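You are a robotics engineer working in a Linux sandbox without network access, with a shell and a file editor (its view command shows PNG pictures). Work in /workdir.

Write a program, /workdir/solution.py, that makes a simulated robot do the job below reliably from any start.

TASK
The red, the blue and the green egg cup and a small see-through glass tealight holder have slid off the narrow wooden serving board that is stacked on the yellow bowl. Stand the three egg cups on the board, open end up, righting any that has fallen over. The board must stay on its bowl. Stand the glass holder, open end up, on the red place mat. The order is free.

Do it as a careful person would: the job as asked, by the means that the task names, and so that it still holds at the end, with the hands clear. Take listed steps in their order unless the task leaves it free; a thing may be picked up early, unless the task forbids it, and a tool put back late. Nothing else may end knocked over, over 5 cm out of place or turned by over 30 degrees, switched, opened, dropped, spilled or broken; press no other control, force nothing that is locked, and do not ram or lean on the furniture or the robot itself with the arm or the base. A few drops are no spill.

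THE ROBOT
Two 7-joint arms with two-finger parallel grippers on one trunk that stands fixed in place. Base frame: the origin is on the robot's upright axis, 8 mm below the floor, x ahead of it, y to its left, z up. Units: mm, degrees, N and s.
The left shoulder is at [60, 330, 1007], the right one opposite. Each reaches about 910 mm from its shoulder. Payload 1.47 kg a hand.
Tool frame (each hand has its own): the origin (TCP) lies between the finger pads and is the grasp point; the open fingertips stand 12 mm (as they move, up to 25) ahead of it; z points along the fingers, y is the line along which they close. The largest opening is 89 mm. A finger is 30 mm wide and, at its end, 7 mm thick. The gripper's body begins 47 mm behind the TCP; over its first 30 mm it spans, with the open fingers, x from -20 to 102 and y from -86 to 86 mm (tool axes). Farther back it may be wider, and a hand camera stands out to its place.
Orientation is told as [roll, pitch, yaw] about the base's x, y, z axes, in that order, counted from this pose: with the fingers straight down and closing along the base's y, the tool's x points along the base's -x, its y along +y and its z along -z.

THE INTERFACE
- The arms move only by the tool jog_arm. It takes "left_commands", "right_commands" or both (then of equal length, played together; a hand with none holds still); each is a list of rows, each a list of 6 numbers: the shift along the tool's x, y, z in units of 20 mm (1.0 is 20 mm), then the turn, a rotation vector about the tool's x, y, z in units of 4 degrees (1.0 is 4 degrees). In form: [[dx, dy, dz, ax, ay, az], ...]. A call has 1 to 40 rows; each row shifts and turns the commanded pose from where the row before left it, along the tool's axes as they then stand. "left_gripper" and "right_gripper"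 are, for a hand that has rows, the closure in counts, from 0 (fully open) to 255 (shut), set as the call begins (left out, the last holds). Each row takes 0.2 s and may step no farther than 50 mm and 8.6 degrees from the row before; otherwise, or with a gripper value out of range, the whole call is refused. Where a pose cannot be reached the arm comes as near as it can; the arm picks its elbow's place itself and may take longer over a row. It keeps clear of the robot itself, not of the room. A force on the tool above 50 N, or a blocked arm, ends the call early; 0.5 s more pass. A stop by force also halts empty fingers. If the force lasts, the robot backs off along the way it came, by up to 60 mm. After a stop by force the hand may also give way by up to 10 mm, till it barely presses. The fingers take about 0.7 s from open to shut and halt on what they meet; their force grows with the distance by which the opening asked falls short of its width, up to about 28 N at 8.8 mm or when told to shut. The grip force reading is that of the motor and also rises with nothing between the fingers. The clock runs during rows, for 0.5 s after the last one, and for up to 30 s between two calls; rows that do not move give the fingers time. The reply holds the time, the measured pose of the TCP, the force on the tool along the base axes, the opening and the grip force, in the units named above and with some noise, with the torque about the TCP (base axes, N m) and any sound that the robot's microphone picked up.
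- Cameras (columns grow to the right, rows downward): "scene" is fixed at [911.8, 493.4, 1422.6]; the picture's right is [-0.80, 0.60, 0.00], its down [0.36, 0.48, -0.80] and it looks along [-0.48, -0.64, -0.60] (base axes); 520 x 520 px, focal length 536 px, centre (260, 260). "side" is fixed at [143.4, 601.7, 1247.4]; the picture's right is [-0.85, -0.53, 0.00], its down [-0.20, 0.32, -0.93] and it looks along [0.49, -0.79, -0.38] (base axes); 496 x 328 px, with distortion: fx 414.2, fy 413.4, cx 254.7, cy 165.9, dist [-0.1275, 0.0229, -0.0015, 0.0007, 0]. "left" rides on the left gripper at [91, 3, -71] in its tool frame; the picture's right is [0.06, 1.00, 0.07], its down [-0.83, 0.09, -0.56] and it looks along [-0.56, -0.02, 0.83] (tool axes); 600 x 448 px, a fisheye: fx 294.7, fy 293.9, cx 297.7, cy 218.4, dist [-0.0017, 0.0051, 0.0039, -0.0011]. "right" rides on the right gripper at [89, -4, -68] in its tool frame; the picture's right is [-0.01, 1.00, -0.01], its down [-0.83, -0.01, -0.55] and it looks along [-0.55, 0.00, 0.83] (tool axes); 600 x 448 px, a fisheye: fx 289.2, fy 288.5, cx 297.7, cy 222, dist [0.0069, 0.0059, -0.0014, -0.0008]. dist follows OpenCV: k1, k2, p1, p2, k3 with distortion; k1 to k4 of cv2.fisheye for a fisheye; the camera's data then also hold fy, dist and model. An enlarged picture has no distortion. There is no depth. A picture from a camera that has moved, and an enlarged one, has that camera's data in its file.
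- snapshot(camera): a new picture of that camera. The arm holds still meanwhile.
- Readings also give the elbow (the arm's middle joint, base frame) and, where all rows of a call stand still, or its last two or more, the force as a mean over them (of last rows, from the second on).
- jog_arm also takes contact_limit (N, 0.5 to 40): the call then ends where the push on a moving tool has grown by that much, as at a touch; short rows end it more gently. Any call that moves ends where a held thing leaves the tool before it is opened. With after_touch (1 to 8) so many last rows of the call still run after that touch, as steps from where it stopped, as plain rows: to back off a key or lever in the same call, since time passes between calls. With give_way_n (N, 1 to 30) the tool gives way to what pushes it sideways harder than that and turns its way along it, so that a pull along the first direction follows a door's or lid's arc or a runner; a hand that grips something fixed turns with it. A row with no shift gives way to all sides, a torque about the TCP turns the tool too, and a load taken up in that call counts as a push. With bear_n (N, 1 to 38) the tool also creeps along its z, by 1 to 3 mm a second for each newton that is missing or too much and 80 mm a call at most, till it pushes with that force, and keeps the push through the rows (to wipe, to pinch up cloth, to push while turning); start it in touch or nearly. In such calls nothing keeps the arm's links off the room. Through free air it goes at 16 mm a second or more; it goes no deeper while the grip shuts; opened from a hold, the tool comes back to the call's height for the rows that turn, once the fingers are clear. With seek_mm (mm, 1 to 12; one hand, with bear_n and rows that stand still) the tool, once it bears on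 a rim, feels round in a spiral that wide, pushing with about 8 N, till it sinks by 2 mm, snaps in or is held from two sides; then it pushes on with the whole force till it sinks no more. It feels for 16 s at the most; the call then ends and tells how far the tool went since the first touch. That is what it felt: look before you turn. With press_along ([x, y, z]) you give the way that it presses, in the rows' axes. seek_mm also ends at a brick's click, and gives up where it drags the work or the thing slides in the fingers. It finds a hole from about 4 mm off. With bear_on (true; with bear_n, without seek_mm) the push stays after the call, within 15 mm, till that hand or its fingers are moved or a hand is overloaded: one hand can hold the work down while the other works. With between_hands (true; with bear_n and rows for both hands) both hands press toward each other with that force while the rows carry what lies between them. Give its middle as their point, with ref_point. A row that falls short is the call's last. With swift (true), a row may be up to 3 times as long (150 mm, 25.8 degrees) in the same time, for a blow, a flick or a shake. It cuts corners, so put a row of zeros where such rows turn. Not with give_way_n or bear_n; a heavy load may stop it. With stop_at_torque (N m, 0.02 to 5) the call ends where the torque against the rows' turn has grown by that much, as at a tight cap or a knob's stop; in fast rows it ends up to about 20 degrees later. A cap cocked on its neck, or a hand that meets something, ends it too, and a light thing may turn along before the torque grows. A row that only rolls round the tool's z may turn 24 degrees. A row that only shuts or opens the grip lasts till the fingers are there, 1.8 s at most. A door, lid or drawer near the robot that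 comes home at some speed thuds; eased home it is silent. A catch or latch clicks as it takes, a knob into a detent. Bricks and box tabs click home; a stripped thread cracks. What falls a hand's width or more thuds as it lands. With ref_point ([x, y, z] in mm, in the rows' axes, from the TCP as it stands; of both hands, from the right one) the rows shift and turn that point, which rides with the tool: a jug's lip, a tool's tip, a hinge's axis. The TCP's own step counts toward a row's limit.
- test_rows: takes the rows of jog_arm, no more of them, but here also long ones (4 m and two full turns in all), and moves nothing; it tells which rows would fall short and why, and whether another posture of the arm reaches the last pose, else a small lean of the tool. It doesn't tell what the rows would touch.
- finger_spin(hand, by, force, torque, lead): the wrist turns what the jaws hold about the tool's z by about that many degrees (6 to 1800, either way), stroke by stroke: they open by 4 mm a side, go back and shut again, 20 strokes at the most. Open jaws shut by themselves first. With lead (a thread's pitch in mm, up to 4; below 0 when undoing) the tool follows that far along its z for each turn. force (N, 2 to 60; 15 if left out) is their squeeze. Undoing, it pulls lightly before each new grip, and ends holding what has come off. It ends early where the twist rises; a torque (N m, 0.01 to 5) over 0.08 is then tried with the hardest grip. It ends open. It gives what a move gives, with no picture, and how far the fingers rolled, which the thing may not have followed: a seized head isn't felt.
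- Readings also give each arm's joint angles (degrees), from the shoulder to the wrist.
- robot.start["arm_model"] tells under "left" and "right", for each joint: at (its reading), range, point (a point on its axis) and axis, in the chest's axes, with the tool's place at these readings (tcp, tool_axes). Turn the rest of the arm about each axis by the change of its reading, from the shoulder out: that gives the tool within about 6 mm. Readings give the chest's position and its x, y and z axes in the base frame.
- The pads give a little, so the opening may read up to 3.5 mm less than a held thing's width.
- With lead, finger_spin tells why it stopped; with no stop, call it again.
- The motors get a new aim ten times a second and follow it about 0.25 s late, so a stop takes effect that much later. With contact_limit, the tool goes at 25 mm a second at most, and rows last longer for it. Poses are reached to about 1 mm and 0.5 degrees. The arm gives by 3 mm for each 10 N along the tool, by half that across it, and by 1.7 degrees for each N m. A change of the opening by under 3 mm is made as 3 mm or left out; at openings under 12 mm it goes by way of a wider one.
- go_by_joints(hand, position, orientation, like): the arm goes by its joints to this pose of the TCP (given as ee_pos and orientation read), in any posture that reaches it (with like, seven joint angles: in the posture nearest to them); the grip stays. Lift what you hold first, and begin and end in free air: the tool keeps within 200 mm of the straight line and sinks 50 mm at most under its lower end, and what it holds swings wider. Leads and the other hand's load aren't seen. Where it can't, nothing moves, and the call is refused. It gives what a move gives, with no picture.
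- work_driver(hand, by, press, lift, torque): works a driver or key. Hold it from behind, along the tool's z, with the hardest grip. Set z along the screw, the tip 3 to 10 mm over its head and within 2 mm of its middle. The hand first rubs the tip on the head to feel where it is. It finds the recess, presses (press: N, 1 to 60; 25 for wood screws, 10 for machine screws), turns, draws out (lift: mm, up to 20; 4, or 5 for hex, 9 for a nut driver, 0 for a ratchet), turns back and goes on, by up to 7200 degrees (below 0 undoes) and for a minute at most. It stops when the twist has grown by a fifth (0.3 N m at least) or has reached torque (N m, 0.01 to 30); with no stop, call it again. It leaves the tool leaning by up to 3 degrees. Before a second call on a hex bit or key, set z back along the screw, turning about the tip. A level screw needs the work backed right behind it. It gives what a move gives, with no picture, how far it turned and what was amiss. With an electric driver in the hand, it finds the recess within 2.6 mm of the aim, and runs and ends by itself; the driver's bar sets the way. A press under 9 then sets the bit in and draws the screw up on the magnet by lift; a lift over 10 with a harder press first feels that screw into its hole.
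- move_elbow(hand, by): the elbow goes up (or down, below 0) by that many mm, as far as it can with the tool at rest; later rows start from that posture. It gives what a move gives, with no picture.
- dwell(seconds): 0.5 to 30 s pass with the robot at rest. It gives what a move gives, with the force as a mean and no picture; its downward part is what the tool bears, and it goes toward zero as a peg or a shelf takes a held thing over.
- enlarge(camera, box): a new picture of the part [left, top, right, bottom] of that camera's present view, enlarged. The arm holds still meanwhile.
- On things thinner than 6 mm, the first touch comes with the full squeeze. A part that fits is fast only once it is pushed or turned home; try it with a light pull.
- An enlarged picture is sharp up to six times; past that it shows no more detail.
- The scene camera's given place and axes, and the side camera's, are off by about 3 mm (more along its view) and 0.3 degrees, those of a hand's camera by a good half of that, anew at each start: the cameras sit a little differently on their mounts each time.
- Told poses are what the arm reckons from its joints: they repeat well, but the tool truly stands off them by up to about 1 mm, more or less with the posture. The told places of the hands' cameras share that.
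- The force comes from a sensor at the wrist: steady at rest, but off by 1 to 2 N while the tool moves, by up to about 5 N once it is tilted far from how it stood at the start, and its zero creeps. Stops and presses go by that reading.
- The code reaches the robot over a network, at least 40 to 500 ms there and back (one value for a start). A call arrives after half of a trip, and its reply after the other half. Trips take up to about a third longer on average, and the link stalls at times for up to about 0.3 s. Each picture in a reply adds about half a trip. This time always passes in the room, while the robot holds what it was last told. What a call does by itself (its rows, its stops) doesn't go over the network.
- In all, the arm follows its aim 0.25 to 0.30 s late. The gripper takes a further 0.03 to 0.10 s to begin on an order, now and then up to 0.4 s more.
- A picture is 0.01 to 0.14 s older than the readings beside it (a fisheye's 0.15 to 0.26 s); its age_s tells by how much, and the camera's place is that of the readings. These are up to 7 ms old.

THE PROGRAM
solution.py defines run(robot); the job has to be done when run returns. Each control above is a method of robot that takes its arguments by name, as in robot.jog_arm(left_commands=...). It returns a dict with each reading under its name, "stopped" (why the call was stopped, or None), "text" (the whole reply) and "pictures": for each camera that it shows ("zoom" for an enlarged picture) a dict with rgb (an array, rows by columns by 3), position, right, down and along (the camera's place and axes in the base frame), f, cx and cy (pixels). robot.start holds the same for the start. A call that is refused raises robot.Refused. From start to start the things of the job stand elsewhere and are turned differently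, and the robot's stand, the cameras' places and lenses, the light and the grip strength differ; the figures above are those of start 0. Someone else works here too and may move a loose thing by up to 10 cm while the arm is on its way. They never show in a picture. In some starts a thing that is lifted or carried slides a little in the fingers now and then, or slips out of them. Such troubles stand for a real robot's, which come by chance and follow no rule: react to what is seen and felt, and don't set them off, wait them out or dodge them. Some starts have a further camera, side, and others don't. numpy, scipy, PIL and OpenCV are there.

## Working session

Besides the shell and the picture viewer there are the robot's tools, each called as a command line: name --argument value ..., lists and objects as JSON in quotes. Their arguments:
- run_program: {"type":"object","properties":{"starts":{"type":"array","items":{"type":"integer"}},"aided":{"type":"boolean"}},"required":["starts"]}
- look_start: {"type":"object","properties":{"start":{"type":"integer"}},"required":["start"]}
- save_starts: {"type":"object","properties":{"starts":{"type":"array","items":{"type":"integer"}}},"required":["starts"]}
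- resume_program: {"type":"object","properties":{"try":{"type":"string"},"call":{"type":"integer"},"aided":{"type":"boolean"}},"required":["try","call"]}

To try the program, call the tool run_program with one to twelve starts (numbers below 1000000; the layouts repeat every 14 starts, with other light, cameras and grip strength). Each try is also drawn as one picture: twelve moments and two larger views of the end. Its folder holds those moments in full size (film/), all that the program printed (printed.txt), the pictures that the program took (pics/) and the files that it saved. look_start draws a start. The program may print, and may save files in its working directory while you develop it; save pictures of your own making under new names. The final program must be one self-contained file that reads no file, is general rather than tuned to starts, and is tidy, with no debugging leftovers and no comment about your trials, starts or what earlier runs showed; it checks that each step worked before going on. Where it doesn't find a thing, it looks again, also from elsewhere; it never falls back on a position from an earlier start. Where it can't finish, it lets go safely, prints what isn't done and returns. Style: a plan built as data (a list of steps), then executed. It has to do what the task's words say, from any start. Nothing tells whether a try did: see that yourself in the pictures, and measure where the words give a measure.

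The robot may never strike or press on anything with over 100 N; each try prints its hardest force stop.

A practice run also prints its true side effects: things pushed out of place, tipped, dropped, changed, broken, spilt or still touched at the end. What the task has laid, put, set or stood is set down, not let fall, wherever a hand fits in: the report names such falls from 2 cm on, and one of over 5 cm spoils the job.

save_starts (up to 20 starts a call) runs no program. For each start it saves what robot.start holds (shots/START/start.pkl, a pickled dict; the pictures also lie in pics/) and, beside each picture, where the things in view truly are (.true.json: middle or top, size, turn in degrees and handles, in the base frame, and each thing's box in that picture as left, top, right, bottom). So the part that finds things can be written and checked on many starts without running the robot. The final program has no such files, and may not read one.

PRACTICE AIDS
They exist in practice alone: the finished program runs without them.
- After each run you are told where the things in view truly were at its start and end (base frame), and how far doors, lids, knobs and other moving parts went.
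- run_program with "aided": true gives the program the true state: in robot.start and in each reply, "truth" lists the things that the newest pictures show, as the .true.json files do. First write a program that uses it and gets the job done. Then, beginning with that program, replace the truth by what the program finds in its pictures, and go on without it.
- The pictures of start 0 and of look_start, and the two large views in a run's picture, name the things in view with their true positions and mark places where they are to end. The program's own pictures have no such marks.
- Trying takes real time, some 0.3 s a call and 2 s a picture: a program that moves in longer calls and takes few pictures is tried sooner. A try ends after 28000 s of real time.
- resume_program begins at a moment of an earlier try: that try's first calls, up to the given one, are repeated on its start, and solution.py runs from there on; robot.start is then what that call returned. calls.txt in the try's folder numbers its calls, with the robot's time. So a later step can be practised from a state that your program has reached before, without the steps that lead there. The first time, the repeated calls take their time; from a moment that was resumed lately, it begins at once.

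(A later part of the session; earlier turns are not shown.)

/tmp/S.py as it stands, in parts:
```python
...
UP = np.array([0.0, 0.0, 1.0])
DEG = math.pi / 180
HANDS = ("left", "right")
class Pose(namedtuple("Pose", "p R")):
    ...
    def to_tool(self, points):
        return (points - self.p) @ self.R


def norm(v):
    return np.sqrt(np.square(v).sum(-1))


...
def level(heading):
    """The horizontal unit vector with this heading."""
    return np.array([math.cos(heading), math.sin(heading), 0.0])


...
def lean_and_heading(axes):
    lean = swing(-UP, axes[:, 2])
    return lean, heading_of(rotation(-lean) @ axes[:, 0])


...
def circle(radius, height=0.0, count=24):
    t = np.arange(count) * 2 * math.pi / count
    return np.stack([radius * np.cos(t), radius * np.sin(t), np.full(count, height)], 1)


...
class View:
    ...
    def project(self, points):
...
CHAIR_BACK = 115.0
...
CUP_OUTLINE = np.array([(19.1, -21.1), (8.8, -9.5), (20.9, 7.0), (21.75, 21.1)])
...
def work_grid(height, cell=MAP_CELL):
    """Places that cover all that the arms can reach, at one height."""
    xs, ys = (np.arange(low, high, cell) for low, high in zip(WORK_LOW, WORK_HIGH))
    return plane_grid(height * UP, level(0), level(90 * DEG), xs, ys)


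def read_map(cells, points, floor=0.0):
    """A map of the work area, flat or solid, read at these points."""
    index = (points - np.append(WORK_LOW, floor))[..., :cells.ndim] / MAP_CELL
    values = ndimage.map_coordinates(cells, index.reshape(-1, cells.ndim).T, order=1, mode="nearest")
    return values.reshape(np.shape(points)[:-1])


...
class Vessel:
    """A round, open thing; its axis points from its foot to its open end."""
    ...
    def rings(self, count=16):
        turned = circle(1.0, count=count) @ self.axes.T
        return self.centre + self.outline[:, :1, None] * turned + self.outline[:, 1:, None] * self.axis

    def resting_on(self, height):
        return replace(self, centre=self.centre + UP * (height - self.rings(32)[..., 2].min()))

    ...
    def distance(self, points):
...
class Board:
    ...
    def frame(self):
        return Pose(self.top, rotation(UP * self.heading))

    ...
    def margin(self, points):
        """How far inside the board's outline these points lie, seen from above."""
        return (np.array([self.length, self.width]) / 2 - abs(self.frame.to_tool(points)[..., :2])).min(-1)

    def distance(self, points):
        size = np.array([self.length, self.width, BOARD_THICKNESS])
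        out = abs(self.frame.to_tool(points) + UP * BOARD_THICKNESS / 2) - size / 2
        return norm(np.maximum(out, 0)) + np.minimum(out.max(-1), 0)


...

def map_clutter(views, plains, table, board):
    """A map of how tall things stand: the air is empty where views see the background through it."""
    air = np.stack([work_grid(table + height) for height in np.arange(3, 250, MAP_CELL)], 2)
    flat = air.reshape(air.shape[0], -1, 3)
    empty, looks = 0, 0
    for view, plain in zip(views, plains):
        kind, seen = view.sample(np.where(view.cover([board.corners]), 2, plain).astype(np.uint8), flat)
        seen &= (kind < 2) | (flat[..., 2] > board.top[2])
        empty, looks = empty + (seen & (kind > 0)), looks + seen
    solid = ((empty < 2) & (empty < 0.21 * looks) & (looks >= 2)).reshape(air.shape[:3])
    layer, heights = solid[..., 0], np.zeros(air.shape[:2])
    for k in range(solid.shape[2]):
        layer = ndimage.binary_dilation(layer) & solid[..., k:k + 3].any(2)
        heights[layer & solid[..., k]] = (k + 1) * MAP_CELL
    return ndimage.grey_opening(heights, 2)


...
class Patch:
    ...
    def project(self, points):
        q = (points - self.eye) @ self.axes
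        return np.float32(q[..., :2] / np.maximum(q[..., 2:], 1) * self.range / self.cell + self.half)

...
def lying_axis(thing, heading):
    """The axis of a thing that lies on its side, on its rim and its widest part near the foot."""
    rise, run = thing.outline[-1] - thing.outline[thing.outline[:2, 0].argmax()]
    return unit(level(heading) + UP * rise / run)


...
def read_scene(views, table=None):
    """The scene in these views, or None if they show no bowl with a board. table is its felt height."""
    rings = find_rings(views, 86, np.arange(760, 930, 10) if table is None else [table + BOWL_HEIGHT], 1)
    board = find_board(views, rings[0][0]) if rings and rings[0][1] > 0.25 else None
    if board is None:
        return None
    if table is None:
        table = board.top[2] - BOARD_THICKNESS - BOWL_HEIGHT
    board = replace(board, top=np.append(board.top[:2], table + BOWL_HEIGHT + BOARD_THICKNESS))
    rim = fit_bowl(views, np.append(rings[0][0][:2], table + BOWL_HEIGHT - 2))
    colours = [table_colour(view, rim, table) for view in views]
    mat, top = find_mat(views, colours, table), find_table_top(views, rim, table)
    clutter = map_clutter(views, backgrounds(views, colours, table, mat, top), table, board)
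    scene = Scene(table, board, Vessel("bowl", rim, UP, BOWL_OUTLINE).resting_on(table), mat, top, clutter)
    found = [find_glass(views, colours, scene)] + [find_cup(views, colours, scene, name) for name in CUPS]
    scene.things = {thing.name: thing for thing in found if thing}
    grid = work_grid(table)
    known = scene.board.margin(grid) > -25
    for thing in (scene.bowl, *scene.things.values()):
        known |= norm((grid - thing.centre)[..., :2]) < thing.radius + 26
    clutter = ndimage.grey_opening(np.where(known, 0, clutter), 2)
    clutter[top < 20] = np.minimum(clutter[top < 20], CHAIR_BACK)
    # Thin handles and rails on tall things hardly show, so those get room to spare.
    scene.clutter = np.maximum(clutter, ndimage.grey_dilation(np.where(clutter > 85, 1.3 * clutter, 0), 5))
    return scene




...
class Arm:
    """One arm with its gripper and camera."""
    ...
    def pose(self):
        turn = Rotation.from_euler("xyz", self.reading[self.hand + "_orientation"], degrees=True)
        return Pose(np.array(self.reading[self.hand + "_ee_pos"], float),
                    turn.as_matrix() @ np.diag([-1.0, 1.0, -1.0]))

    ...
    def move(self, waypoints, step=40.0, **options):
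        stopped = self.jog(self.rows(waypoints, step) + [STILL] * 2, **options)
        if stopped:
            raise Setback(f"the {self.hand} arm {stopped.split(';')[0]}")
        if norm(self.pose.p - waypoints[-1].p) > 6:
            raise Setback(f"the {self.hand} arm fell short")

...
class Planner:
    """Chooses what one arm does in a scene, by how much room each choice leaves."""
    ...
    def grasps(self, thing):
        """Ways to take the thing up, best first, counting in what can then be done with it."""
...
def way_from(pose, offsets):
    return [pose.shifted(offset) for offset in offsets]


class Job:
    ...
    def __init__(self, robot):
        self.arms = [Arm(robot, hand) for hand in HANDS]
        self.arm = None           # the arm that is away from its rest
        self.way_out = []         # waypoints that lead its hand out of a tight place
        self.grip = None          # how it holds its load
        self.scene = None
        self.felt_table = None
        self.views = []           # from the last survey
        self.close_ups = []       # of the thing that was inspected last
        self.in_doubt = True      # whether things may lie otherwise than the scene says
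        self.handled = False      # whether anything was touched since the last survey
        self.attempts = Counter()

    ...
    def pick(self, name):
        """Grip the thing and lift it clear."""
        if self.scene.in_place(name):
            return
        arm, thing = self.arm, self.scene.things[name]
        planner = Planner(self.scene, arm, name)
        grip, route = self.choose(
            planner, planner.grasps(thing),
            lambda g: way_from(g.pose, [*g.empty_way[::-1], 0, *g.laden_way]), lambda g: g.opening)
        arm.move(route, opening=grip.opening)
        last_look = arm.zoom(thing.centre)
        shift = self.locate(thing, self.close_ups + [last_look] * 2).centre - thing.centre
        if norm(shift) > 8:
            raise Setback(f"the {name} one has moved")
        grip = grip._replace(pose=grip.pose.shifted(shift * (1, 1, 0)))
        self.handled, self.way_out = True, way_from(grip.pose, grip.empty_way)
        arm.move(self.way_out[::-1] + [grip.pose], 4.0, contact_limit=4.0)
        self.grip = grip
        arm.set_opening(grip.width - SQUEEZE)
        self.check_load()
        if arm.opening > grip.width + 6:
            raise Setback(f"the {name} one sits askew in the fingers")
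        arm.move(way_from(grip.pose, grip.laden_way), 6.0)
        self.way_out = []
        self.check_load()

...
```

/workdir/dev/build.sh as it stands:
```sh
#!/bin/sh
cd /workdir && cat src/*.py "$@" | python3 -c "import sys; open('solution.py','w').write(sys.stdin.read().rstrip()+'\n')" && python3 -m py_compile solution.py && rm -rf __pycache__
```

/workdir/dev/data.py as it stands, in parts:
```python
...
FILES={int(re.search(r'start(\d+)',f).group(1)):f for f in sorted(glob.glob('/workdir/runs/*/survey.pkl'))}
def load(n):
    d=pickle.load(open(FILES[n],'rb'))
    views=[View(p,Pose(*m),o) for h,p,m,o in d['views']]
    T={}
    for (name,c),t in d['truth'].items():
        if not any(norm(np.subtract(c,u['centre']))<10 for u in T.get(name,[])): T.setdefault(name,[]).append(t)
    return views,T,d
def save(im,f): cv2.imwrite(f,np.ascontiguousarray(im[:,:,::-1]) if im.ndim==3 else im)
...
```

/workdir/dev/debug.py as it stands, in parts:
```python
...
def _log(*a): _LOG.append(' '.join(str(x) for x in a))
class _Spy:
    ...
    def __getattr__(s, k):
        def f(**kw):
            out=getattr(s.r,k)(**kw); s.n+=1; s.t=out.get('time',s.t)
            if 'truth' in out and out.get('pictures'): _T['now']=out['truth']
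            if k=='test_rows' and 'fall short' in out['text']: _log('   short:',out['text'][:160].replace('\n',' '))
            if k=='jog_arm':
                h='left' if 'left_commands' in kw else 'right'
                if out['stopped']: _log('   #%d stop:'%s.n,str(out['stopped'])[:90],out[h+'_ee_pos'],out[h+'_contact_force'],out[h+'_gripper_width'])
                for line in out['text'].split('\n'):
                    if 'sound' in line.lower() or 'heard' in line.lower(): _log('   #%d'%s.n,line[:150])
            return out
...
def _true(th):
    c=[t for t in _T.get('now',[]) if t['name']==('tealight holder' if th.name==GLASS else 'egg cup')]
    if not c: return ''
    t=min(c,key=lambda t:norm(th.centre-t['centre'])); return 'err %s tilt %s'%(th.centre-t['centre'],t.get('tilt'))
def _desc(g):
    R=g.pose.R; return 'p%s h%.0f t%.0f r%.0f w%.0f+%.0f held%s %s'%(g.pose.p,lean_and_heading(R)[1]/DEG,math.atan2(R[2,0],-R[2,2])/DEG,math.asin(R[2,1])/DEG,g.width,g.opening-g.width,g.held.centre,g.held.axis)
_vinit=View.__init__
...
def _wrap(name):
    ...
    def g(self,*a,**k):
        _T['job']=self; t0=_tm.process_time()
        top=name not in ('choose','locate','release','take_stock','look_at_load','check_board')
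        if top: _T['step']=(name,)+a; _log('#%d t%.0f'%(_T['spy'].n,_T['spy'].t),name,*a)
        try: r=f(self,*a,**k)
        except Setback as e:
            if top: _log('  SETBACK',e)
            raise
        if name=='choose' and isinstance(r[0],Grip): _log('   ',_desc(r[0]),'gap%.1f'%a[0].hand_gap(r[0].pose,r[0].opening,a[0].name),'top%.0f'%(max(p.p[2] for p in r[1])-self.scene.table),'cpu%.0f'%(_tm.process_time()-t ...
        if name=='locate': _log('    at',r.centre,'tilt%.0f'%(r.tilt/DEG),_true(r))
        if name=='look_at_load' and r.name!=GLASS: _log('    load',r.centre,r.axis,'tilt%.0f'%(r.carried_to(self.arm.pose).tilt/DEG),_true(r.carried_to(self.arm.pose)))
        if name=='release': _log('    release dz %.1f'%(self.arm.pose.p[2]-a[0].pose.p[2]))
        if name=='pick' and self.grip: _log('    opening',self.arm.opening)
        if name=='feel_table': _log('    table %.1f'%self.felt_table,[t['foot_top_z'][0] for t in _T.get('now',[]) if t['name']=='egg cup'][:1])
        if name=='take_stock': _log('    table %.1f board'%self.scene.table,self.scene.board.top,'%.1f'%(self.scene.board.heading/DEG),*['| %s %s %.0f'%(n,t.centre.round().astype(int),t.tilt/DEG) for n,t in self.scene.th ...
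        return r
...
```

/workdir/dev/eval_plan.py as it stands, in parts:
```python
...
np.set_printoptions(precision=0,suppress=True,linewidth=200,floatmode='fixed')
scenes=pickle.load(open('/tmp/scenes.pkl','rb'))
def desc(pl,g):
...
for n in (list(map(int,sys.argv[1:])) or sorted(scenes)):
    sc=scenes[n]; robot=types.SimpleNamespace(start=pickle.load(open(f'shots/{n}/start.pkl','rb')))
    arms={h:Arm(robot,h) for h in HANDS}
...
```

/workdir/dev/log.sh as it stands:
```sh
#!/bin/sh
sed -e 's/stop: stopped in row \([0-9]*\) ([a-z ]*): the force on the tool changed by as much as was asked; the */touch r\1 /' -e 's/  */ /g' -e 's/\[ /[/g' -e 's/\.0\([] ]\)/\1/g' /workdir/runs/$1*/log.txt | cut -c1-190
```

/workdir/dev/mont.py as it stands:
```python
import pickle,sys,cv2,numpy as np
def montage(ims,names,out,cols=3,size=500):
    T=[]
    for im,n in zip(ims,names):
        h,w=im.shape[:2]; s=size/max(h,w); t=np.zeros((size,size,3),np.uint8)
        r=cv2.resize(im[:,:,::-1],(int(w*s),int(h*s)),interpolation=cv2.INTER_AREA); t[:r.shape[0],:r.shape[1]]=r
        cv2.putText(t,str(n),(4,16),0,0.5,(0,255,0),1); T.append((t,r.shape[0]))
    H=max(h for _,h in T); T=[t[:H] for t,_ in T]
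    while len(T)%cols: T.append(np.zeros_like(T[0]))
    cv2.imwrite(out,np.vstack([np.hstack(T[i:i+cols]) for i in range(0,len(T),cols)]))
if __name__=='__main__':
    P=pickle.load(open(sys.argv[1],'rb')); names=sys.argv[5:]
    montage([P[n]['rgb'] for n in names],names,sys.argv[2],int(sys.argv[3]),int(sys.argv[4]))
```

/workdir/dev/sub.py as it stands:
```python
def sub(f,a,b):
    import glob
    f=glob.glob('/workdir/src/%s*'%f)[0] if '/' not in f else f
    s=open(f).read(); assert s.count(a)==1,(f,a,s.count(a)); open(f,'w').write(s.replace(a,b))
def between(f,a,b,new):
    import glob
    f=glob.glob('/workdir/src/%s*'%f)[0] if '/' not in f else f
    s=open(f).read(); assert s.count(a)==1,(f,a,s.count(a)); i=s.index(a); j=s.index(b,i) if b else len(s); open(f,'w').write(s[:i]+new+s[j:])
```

View /workdir/view/a.png

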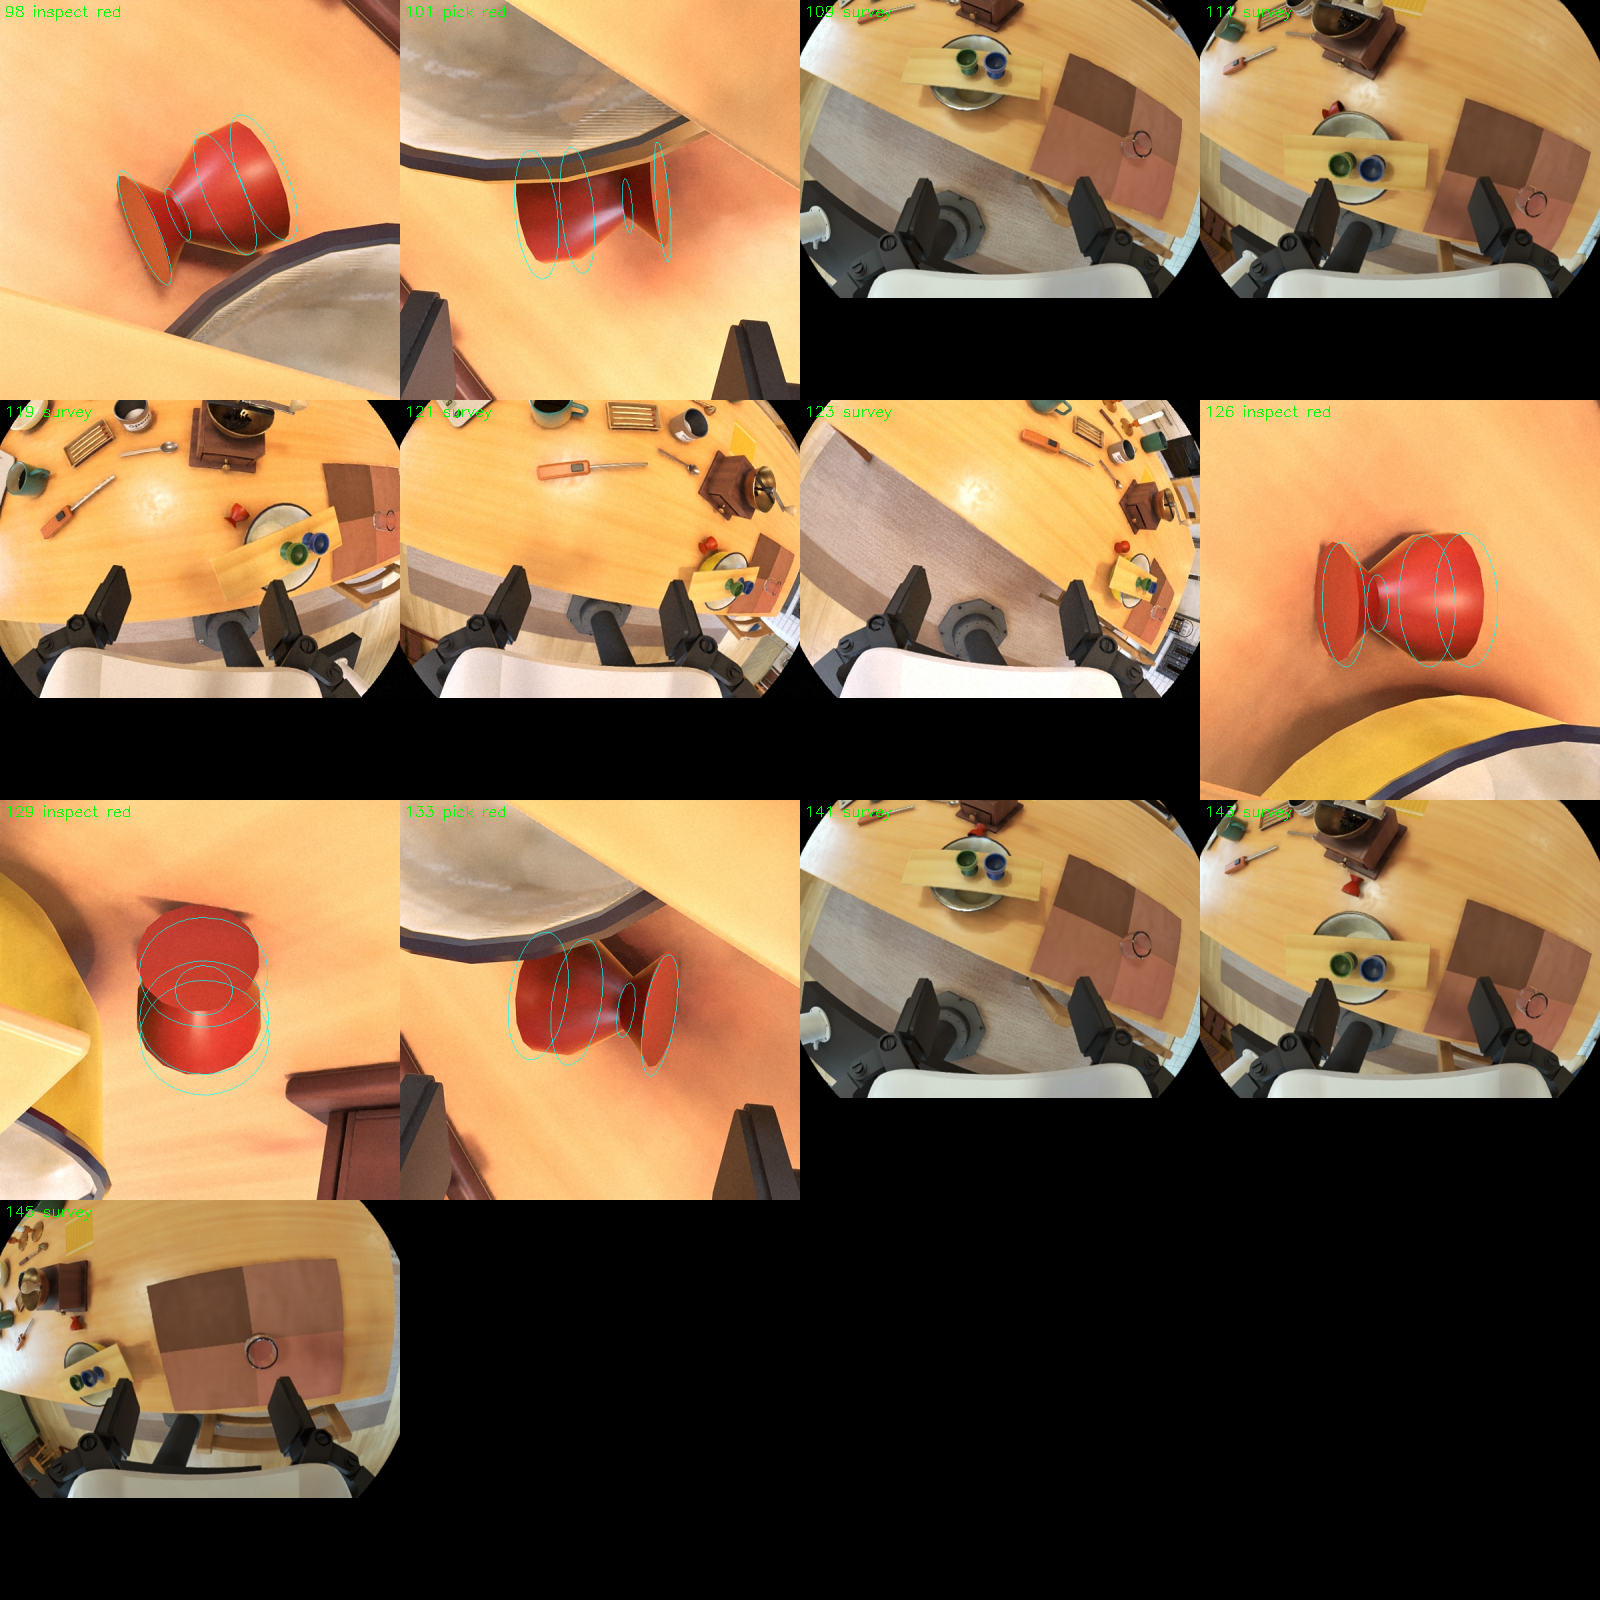

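```bash
cd /workdir && PYTHONPATH=dev python3 - <<'E'
from sub import *
sub('70','''        arm.move(way_from(grip.pose, grip.laden_way), 6.0)
        self.way_out = []
''','''        self.way_out = []
        arm.move(way_from(grip.pose, grip.laden_way), 6.0)
''')
sub('dev/debug.py',"                for line in out['text']","                if 'short' in out['text'] or 'reach' in out['text']: _log('   #%d'%s.n,[l for l in out['text'].split('\\n') if 'short' in l or 'reach' in l],out[h+'_joint angles'])\n                for line in out['text']")
sub('dev/debug.py',"if top: _log('  SETBACK',e)","if top: _log('  SETBACK',e,*((self.arm.pose.p,self.arm.opening,self.arm.reading[self.arm.hand+'_joint angles']) if self.arm else ()))")
E
cat > dev/monte.py <<'E'
import sys; sys.path.insert(0,'dev')
from data import *
from multiprocessing import Pool
scenes=pickle.load(open('/tmp/scenes.pkl','rb'))
ARMS={n:[Arm(types.SimpleNamespace(start=pickle.load(open(f'shots/{n}/start.pkl','rb'))),h) for h in HANDS] for n in scenes}
def case(i):
    g=np.random.default_rng(i); n=sorted(scenes)[i%len(scenes)]; sc=scenes[n]; sc.things={}
    slots=Planner(sc,ARMS[n][0],'red').goals
    for k,(p,_) in zip(('blue','green'),slots): sc.things[k]=Vessel(k,p,UP,CUP_OUTLINE).resting_on(p[2])
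    kind=g.choice(['up','lie','lie','down'])
    while True:
        p=sc.bowl.centre+level(g.uniform(0,200)*DEG)*g.uniform(85,200); c=Vessel('red',p,UP,CUP_OUTLINE)
        c=replace(c,axis={'up':UP,'down':-UP,'lie':lying_axis(c,g.uniform(0,6.28))}[kind]).resting_on(sc.table)
        if sc.distance(c.rings().reshape(-1,3)).min()>0 and read_map(sc.top,p)>15: break
    sc.things['red']=c
    return n,sc,c,kind
def one(i):
    n,sc,c,kind=case(i); t=time.time()
    for a in ARMS[n]:
        cost,g=next(Planner(sc,a,'red').grasps(c),(None,None))
        if g: break
    return i,n,kind,a.hand if g else None,sc.board.frame.to_tool(c.centre)[:2],c.axis@sc.board.frame.R,norm((c.centre-sc.bowl.centre)[:2]),time.time()-t
if __name__=='__main__':
    out=Pool(2).map(one,range(int(sys.argv[1])),4); pickle.dump(out,open('/tmp/monte.pkl','wb'))
    im=np.full((900,640,3),255,np.uint8); P=lambda q:(int(440-2*q[0]),int(450+2*q[1]))
    cv2.circle(im,P((0,0)),180,(200,200,0),1); cv2.rectangle(im,P((150,47)),P((-150,-47)),(150,100,0),1)
    for i,n,kind,h,q,ax,r,t in out:
        col={None:(255,0,0),'left':(0,160,0),'right':(0,0,255)}[h]
        if kind=='lie': cv2.arrowedLine(im,P(q-6*ax[:2]),P(q+6*ax[:2]),col,2,tipLength=.4)
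        else: cv2.circle(im,P(q),6,col,2 if kind=='up' else -1)
    save(im,'view/a.png')
    for k in ('up','lie','down'): print(k,Counter(o[3] for o in out if o[2]==k))
    print('max time',max(o[-1] for o in out))
E
time OMP_NUM_THREADS=1 python3 dev/monte.py 260
```

```text
up Counter({'left': 48, None: 5})
lie Counter({'left': 123, None: 12, 'right': 2})
down Counter({'left': 62, None: 8})
max time 5.92780613899231
real	4m43.037s
user	9m13.293s
sys	0m2.271s
```

View /workdir/view/a.png

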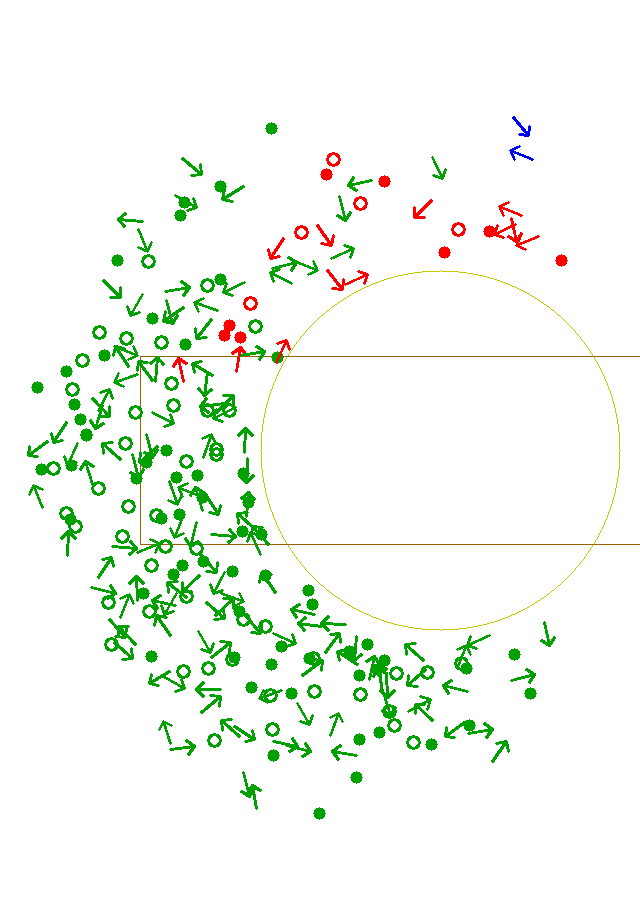

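```bash
cd /workdir && cat > /tmp/m2.py <<'E'
import sys; sys.path.insert(0,'dev')
from monte import *
fails=[o[0] for o in pickle.load(open('/tmp/monte.pkl','rb')) if o[3] is None]
def two(i):
    n,sc,c,kind=case(i); res=[]
    lean=np.where(sc.clutter>110,ndimage.grey_erosion(sc.clutter,5)/1.3,sc.clutter)
    for cl in (lean,0*lean):
        s=replace(sc,clutter=cl); r='-'
        for a in ARMS[n]:
            cost,g=next(Planner(s,a,'red').grasps(c),(None,None))
            if g: R=g.pose.R; r='%s h%.0f t%.0f r%.0f'%(a.hand[0],lean_and_heading(R)[1]/DEG,math.atan2(R[2,0],-R[2,2])/DEG,math.asin(R[2,1])/DEG); break
        res.append(r)
    return i,n,kind,c.centre[:2].round(),round(float(read_map(sc.clutter_distance,c.centre,sc.table))),res
for o in Pool(2).map(two,fails,1): print(*o)
ims=[]
for n in (0,6,3):
    views,T,d=load(n); sc=scenes[n]
    for v in (views[3],views[6],views[7],views[8]):
        g=work_grid(sc.table); m=(sc.clutter>100)&(g[...,0]>700); im=cv2.resize(v.rgb,None,fx=2,fy=2)
        for h,col in ((3,(0,255,0)),(110,(0,255,255)),(200,(255,0,255))):
            cs,_=cv2.findContours(np.uint8(m&(sc.clutter>h)),cv2.RETR_EXTERNAL,cv2.CHAIN_APPROX_NONE)
            for c in cs: cv2.polylines(im,[np.int32(2*v.project(g[c[:,0,1],c[:,0,0]]+h*UP))],True,col,1)
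        c=np.int32(np.clip(2*v.project(sc.bowl.centre+(200,100,50)),230,(970,666))); ims.append(im[c[1]-230:c[1]+230,c[0]-230:c[0]+230])
montage(ims,range(12),'view/a.png',4,380)
E
OMP_NUM_THREADS=1 python3 /tmp/m2.py
```

```text
17 5 lie [694.0 -10.0] 53 ['l h49 t-10 r12', 'l h-102 t60 r0']
25 15 lie [732.0  74.0] 53 ['-', 'l h26 t-10 r24']
26 0 down [769.0  40.0] 35 ['l h-60 t52 r0', 'l h-80 t52 r0']
30 5 up [721.0 -49.0] 29 ['l h20 t20 r0', 'l h-90 t52 r0']
44 6 lie [753.0 169.0] 30 ['-', 'l h-96 t69 r-12']
46 9 lie [710.0  65.0] 36 ['-', 'l h43 t-10 r12']
72 9 down [710.0  37.0] 47 ['-', '-']
73 10 down [744.0  66.0] 57 ['l h-80 t69 r0', 'l h-90 t69 r0']
76 13 lie [748.0  -5.0] 31 ['-', 'l h10 t10 r24']
98 9 lie [718.0  72.0] 29 ['l h-95 t65 r-24', 'l h-93 t65 r0']
112 10 up [761.0  61.0] 41 ['-', 'l h-80 t69 r0']
113 11 lie [763.0  67.0] 31 ['-', '-']
117 0 up [777.0  38.0] 29 ['l h-60 t69 r0', 'l h10 t20 r0']
123 7 up [701.0 -68.0] 46 ['-', 'r h10 t0 r0']
126 11 lie [763.0  56.0] 36 ['-', '-']
130 0 lie [761.0 -11.0] 52 ['l h-128 t20 r-24', 'l h52 t-20 r24']
135 6 lie [747.0 141.0] 37 ['-', '-']
136 7 down [688.0 -65.0] 55 ['-', '-']
142 15 up [701.0 171.0] 40 ['l h-150 t0 r0', 'l h50 t0 r0']
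143 0 down [771.0  11.0] 39 ['-', 'l h-80 t69 r0']
144 2 lie [683.0  95.0] 42 ['-', '-']
189 9 lie [709.0  57.0] 39 ['-', 'l h51 t-20 r12']
237 4 down [693.0 116.0] 37 ['l h-90 t69 r0', 'l h-100 t69 r0']
240 7 down [705.0 -83.0] 53 ['r h-10 t0 r0', 'r h0 t0 r0']
243 11 down [740.0 120.0] 49 ['l h-80 t69 r0', 'l h-90 t69 r0']
```

View /workdir/view/a.png

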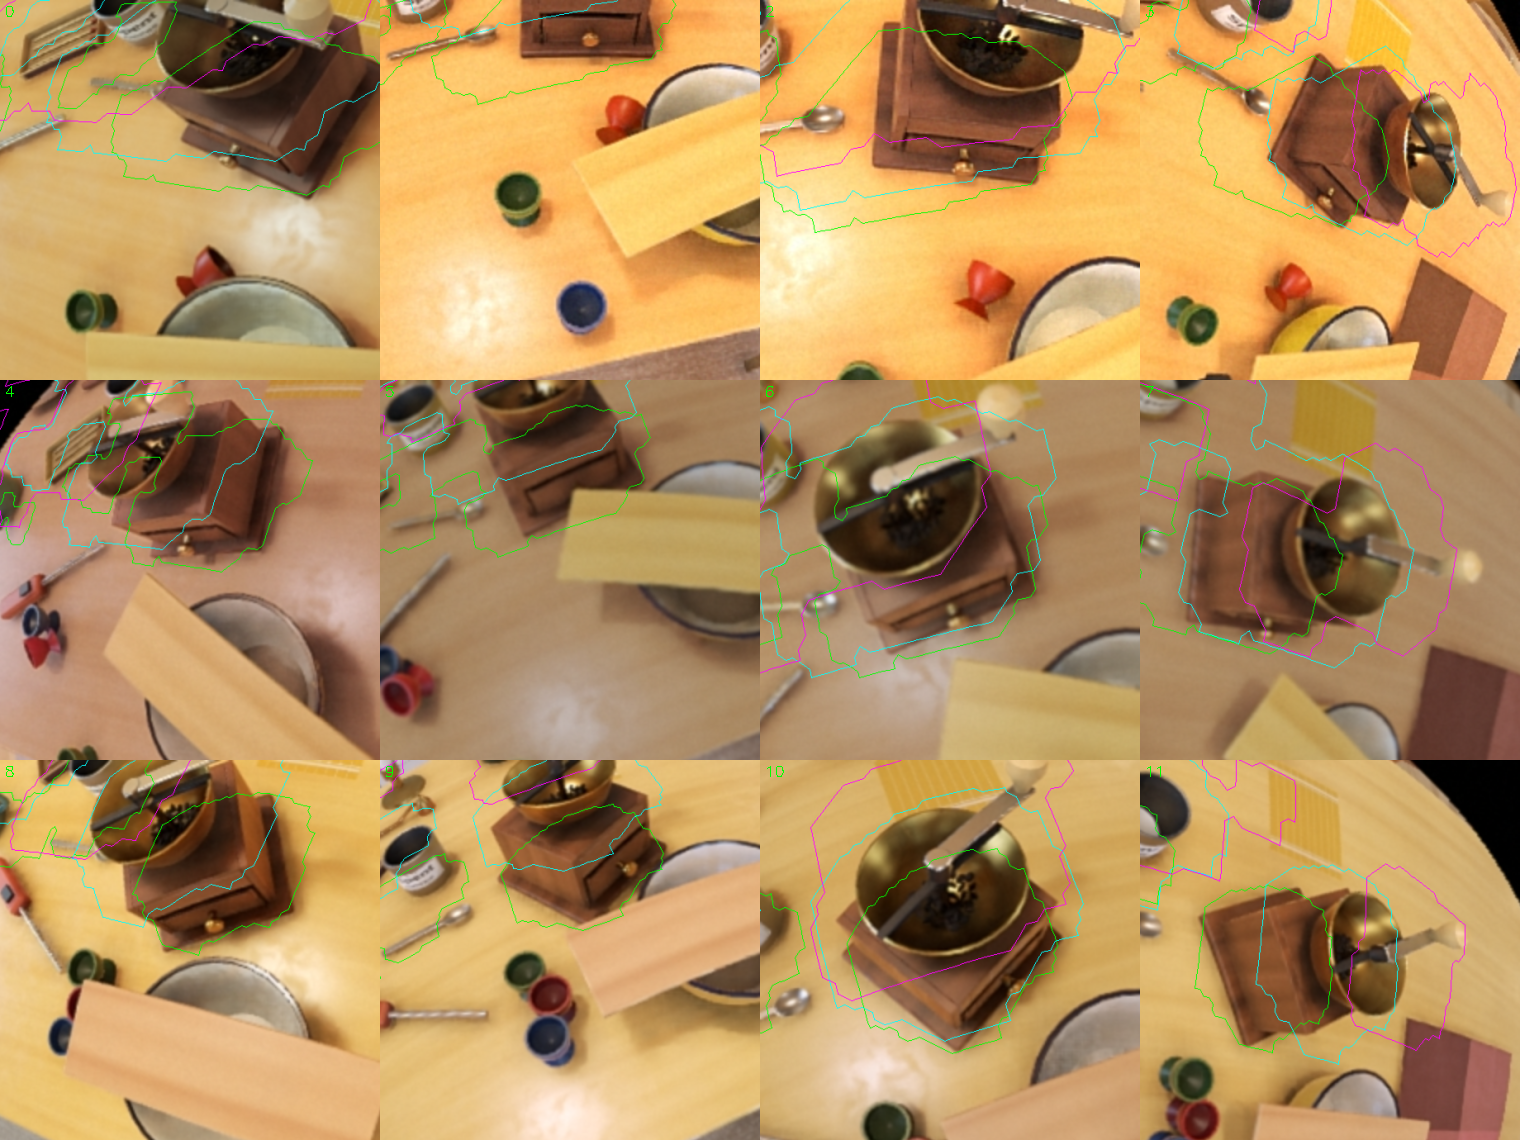

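```bash
cd /workdir && PYTHONPATH=dev python3 - <<'E'
from sub import *
sub('42','def map_clutter(views, plains, table, board):','def map_clutter(views, plains, table, board, top):')
sub('42','''    layer, heights = solid[..., 0], np.zeros(air.shape[:2])
''','''    footing = ndimage.binary_dilation(solid[..., 3:7].all(2), iterations=4) | (top < 20)
    solid &= footing[..., None] | (air[..., 2] < table + 45)
    solid &= (top >= 20)[..., None] | (air[..., 2] < table + CHAIR_BACK)
    layer, heights = solid[..., 0], np.zeros(air.shape[:2])
''')
sub('44','''    clutter[top < 20] = np.minimum(clutter[top < 20], CHAIR_BACK)
''','')
sub('44','table, mat, top), table, board)','table, mat, top), table, board, top)')
sub('44','1.3 * clutter, 0), 5))','1.25 * clutter, 0), 3))')
sub('dev/debug.py',"                if out['stopped']:","                if h+'_gripper' in kw and not np.any(kw[h+'_commands']) and _T['job'].grip and _T['step'][0]=='pick': _log('    gripped',out[h+'_gripper_width'],out[h+'_contact_force'],out[h+'_joint angles'])\n                if out['stopped']:")
E
cat > /tmp/maps.py <<'E'
import sys; sys.path.insert(0,'dev')
from data import *
from multiprocessing import Pool
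def one(n):
    views,T,d=load(n); sc=read_scene(views[2:],T['tealight holder'][0]['foot_top_z'][0])
    for k,t in sc.things.items():
        if t.tilt<0.3: sc.things[k]=replace(t,axis=UP)
    return sc
scenes=dict(zip(sorted(FILES),Pool(2).map(one,sorted(FILES),1))); pickle.dump(scenes,open('/tmp/scenes.pkl','wb'))
ims=[];names=[]
for n in sorted(scenes):
    sc=scenes[n]; g=work_grid(sc.table); im=np.zeros(sc.clutter.shape+(3,),np.uint8)
    im[sc.top>0]=(60,60,60); im[sc.mat>0]=(110,50,50)
    c=cv2.applyColorMap(np.uint8(np.clip(sc.clutter,0,255)),cv2.COLORMAP_JET)[...,::-1]
    im[sc.clutter>0]=c[sc.clutter>0]
    im[norm((g-sc.bowl.centre)[...,:2])<90]=(200,200,0); im[sc.board.margin(g)>0]=(230,180,100)
    for t in sc.things.values(): im[norm((g-t.centre)[...,:2])<t.radius]={'red':(255,0,0),'green':(0,255,0),'blue':(80,80,255),'glass':(255,255,255)}[t.name]
    ims.append(cv2.resize(im[::-1,::-1][:,:200],None,fx=2,fy=2,interpolation=0)); names.append(n)
montage(ims[:12],names,'view/a.png',4,340)
E
OMP_NUM_THREADS=1 python3 /tmp/maps.py; python3 dev/eval_plan.py 0; dev/build.sh dev/debug.py
```

```text
0 red 86>90 c19.2 h50 t-10 r12 spin68 gap4.6 op19 [-6. 16.] END => c11.2 h-4 t0 r0 spin2 gap85.9 op19 [645. 270. 780.] 68 3s
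0 red 90>0 c6.2 h-108 t-20 r-0 spin-92 gap17.4 op19 [-12.  18.] w44 => c2.8 h-79 t70 r0 spin-71 gap17.5 op19 [634.  11. 866.] 140 4s
```

View /workdir/view/a.png

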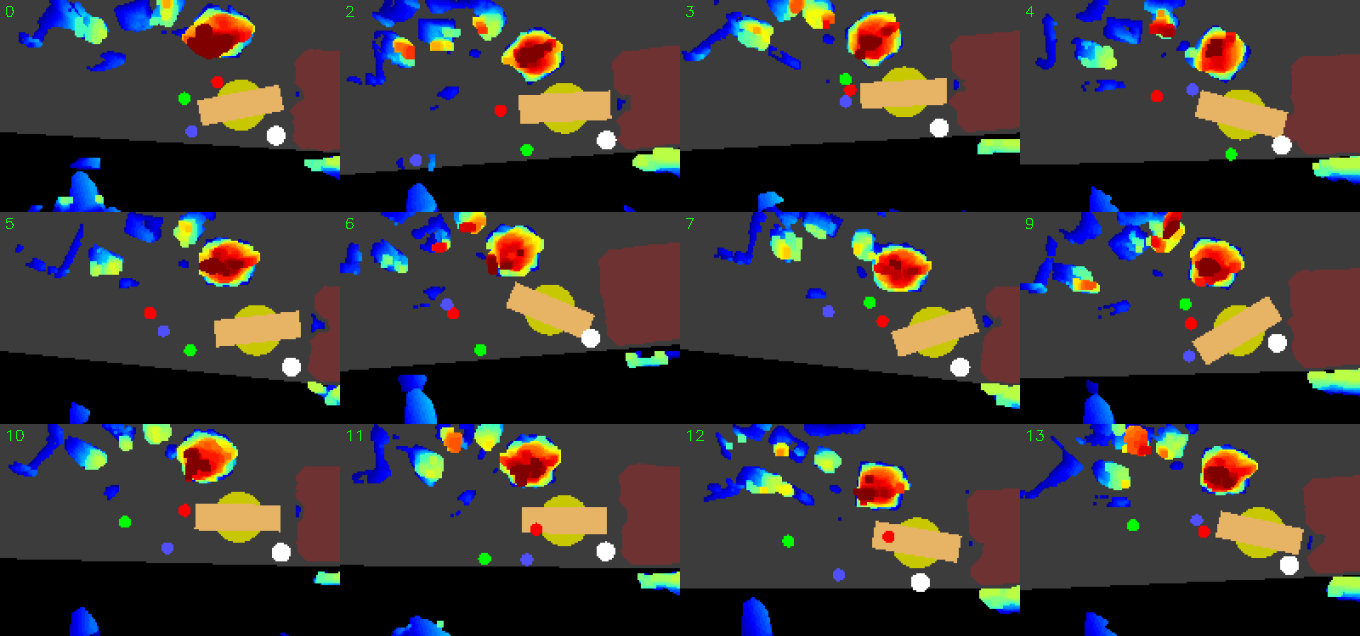

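run_program --starts '[0,14,28]' --aided true

```text
start 0: the program ran to its end; ended at 343 s after 157 calls; force stops 0; side effects: none; picture: runs/010_start0/film.png
truly, at the start (base frame, mm): egg cup middle [666.0, 156.0, 778.0], turned 135.0 degrees; serving board middle [643.0, -43.0, 841.0], turned 101.0 degrees; egg cup middle [552.0, 132.0, 778.0], turned 146.0 degrees; egg cup middle [724.0, 39.0, 777.0], turned 51.0 degrees; tealight holder middle [536.0, -168.0, 787.0], turned -99.0 degrees; place mat middle [658.0, -461.0, 759.0], its own corners [[495.0, -235.0, 759.0], [488.0, -682.0, 759.0], [821.0, -687.0, 759.0], [828.0, -240.0, 759.0]], 100% lying open
truly, at the end (base frame, mm): egg cup middle [644.0, -43.0, 865.0], turned 151.0 degrees; serving board middle [643.0, -43.0, 841.0], turned 101.0 degrees; egg cup middle [655.0, -98.0, 865.0], turned 124.0 degrees; egg cup middle [629.0, 12.0, 865.0], turned 35.0 degrees; tealight holder middle [643.0, -474.0, 788.0], turned -130.0 degrees; place mat middle [658.0, -461.0, 759.0], its own corners [[495.0, -235.0, 759.0], [488.0, -682.0, 759.0], [821.0, -687.0, 759.0], [828.0, -240.0, 759.0]], 100% lying open
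truly, parts that move: coffee mill crank turns from 0 (shut) to 360 (open) degrees: -0 at the start, -0 to -0 on the way, -0 at the end; coffee mill drawer slides from 0 (shut) to 85 (open) mm: 0 at the start, 0 to 0 on the way, 0 at the end; lighter button slides from 0 (shut) to 5 (open) mm: -0 at the start, -0 to -0 on the way, -0 at the end

start 14: the program ran to its end; ended at 349 s after 155 calls; force stops 0; side effects: none; picture: runs/010_start14/film.png
truly, at the start (base frame, mm): egg cup middle [666.0, 156.0, 778.0], turned 135.0 degrees; serving board middle [643.0, -43.0, 841.0], turned 101.0 degrees; egg cup middle [552.0, 132.0, 778.0], turned 146.0 degrees; egg cup middle [724.0, 39.0, 777.0], turned 51.0 degrees; tealight holder middle [536.0, -168.0, 787.0], turned -99.0 degrees; place mat middle [658.0, -461.0, 759.0], its own corners [[495.0, -235.0, 759.0], [488.0, -682.0, 759.0], [821.0, -687.0, 759.0], [828.0, -240.0, 759.0]], 100% lying open; enamel bowl middle [645.0, -44.0, 798.0], turned -82.0 degrees
truly, at the end (base frame, mm): egg cup middle [646.0, -44.0, 865.0], turned 151.0 degrees; serving board middle [643.0, -43.0, 841.0], turned 101.0 degrees; egg cup middle [657.0, -97.0, 865.0], turned 131.0 degrees; egg cup middle [629.0, 8.0, 865.0], turned 35.0 degrees; tealight holder middle [640.0, -475.0, 788.0], turned -132.0 degrees; place mat middle [658.0, -461.0, 759.0], its own corners [[495.0, -235.0, 759.0], [488.0, -682.0, 759.0], [821.0, -687.0, 759.0], [828.0, -240.0, 759.0]], 100% lying open
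truly, parts that move: coffee mill crank turns from 0 (shut) to 360 (open) degrees: -0 at the start, -0 to -0 on the way, -0 at the end; coffee mill drawer slides from 0 (shut) to 85 (open) mm: 0 at the start, 0 to 0 on the way, 0 at the end; lighter button slides from 0 (shut) to 5 (open) mm: -0 at the start, -0 to -0 on the way, -0 at the end

start 28: the program ran to its end; ended at 336 s after 159 calls; force stops 0; side effects: none; picture: runs/010_start28/film.png
truly, at the start (base frame, mm): egg cup middle [666.0, 156.0, 778.0], turned 135.0 degrees; serving board middle [643.0, -43.0, 841.0], turned 101.0 degrees; egg cup middle [552.0, 132.0, 778.0], turned 146.0 degrees; egg cup middle [724.0, 39.0, 777.0], turned 51.0 degrees; tealight holder middle [536.0, -168.0, 787.0], turned -99.0 degrees; place mat middle [658.0, -461.0, 759.0], its own corners [[495.0, -235.0, 759.0], [488.0, -682.0, 759.0], [821.0, -687.0, 759.0], [828.0, -240.0, 759.0]], 100% lying open; enamel bowl middle [645.0, -44.0, 798.0], turned -82.0 degrees
truly, at the end (base frame, mm): egg cup middle [645.0, -46.0, 865.0], turned 150.0 degrees; serving board middle [643.0, -43.0, 841.0], turned 101.0 degrees; egg cup middle [655.0, -99.0, 865.0], turned 94.0 degrees; egg cup middle [635.0, 9.0, 865.0], turned 78.0 degrees; tealight holder middle [640.0, -474.0, 788.0], turned -138.0 degrees; place mat middle [658.0, -461.0, 759.0], its own corners [[495.0, -235.0, 759.0], [488.0, -682.0, 759.0], [821.0, -687.0, 759.0], [828.0, -240.0, 759.0]], 100% lying open
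truly, parts that move: coffee mill crank turns from 0 (shut) to 360 (open) degrees: -0 at the start, -0 to -0 on the way, -0 at the end; coffee mill drawer slides from 0 (shut) to 85 (open) mm: 0 at the start, 0 to 0 on the way, 0 at the end; lighter button slides from 0 (shut) to 5 (open) mm: -0 at the start, -0 to -0 on the way, -0 at the end
```

```bash
cd /workdir; for r in 0 14 28; do dev/log.sh 010_start$r | grep -A7 'pick red' | grep 'p\[\|gripped\|load' | head -8; done; cat > /tmp/t.py <<'E'
import sys; sys.path.insert(0,'dev')
from data import *
d=pickle.load(open(FILES[2],'rb'))
print([(k[0],k[1],t.get('tilt')) for k,t in d['truth'].items() if k[0]=='egg cup'])
E
python3 /tmp/t.py
```

```text
 p[730.5 52.3 797.3] h35 t-10 r24 w42+19 held[-8 0 22] [0 1 0] gap10.4 top240 cpu4
 gripped 40.8 [0.8, -0.2, 4.3] [10.7, 54.3, 10.3, 69.6, 20.0, 45.2, 37.7]
 p[648.3 256.5 793] h-106 t-20 r-0 w43+19 held[-8 0 18] [0.9 -0 -0.4] gap16.9 top94 cpu3
 gripped 40 [-0.5, -0.5, 0.5] [3.6, 36.2, 11.3, 98.0, -35.0, 50.8, -69.8]
 load [-8.5 0 22.5] [0.9 0 -0.4] tilt86 err [3.9 0.5 -2.7] tilt 88
 p[631.6 26.5 882.9] h-79 t66 r0 w43+19 held[-8.5 0 22.5] [0.9 0 -0.4] gap15.6 top170 cpu0
 p[727.9 46 802.3] h37 t-10 r12 w40+19 held[0 0 26] [0 1 0] gap8 top140 cpu3
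 gripped 41.1 [0.0, -0.1, 0.4] [28.2, 64.4, -21.9, 48.9, 37.8, 68.4, 41.2]
 load [-4.7 0 24.5] [0 1 0] tilt78 err [2.5 0.7 -0.6] tilt 80
 p[649.7 269.7 803.2] h-4 t0 r0 w40+19 held[-4.7 0 24.5] [0 1 0] gap85.9 top75 cpu0
 p[638.9 254.3 792.2] h-107 t-20 r-0 w42+19 held[-12 0 20] [0.9 -0 -0.4] gap16.6 top94 cpu2
 gripped 40 [0.0, -0.5, 0.3] [28.9, 35.5, -18.0, 101.7, -13.6, 44.3, -82.9]
 load [-12 0 20] [0.9 -0 -0.4] tilt86 err [2.8 -0 1] tilt 88
 p[633.3 23 883.8] h-79 t66 r0 w42+19 held[-12 0 20] [0.9 -0 -0.4] gap17.2 top170 cpu0
 p[731.8 60.3 794.7] h61 t-28 r12 w41+19 held[-12 0 26] [-0 1 0] gap9.1 top240 cpu4
 gripped 40.6 [0.8, -1.4, 0.4] [9.0, 61.9, 9.4, 55.8, 24.9, 60.2, 62.5]
 p[635.6 256.7 792.1] h-95 t-20 r-0 w43+19 held[-8 0 18] [0.9 0 -0.4] gap13.8 top98 cpu2
 gripped 39 [-0.4, 0.8, 1] [6.0, 36.3, 9.2, 97.0, -31.6, 54.8, -60.6]
 load [-7.1 0 19.8] [0.9 0 -0.4] tilt86 err [-0.5 0.2 -1.5] tilt 86
 p[630.9 23 879.6] h-79 t66 r0 w43+19 held[-7.1 0 19.8] [0.9 0 -0.4] gap13.2 top170 cpu0
[('egg cup', (486.0, 148.0, 763.0), 0), ('egg cup', (449.0, 539.0, 763.0), 0), ('egg cup', (620.0, 239.0, 762.0), 180)]
```

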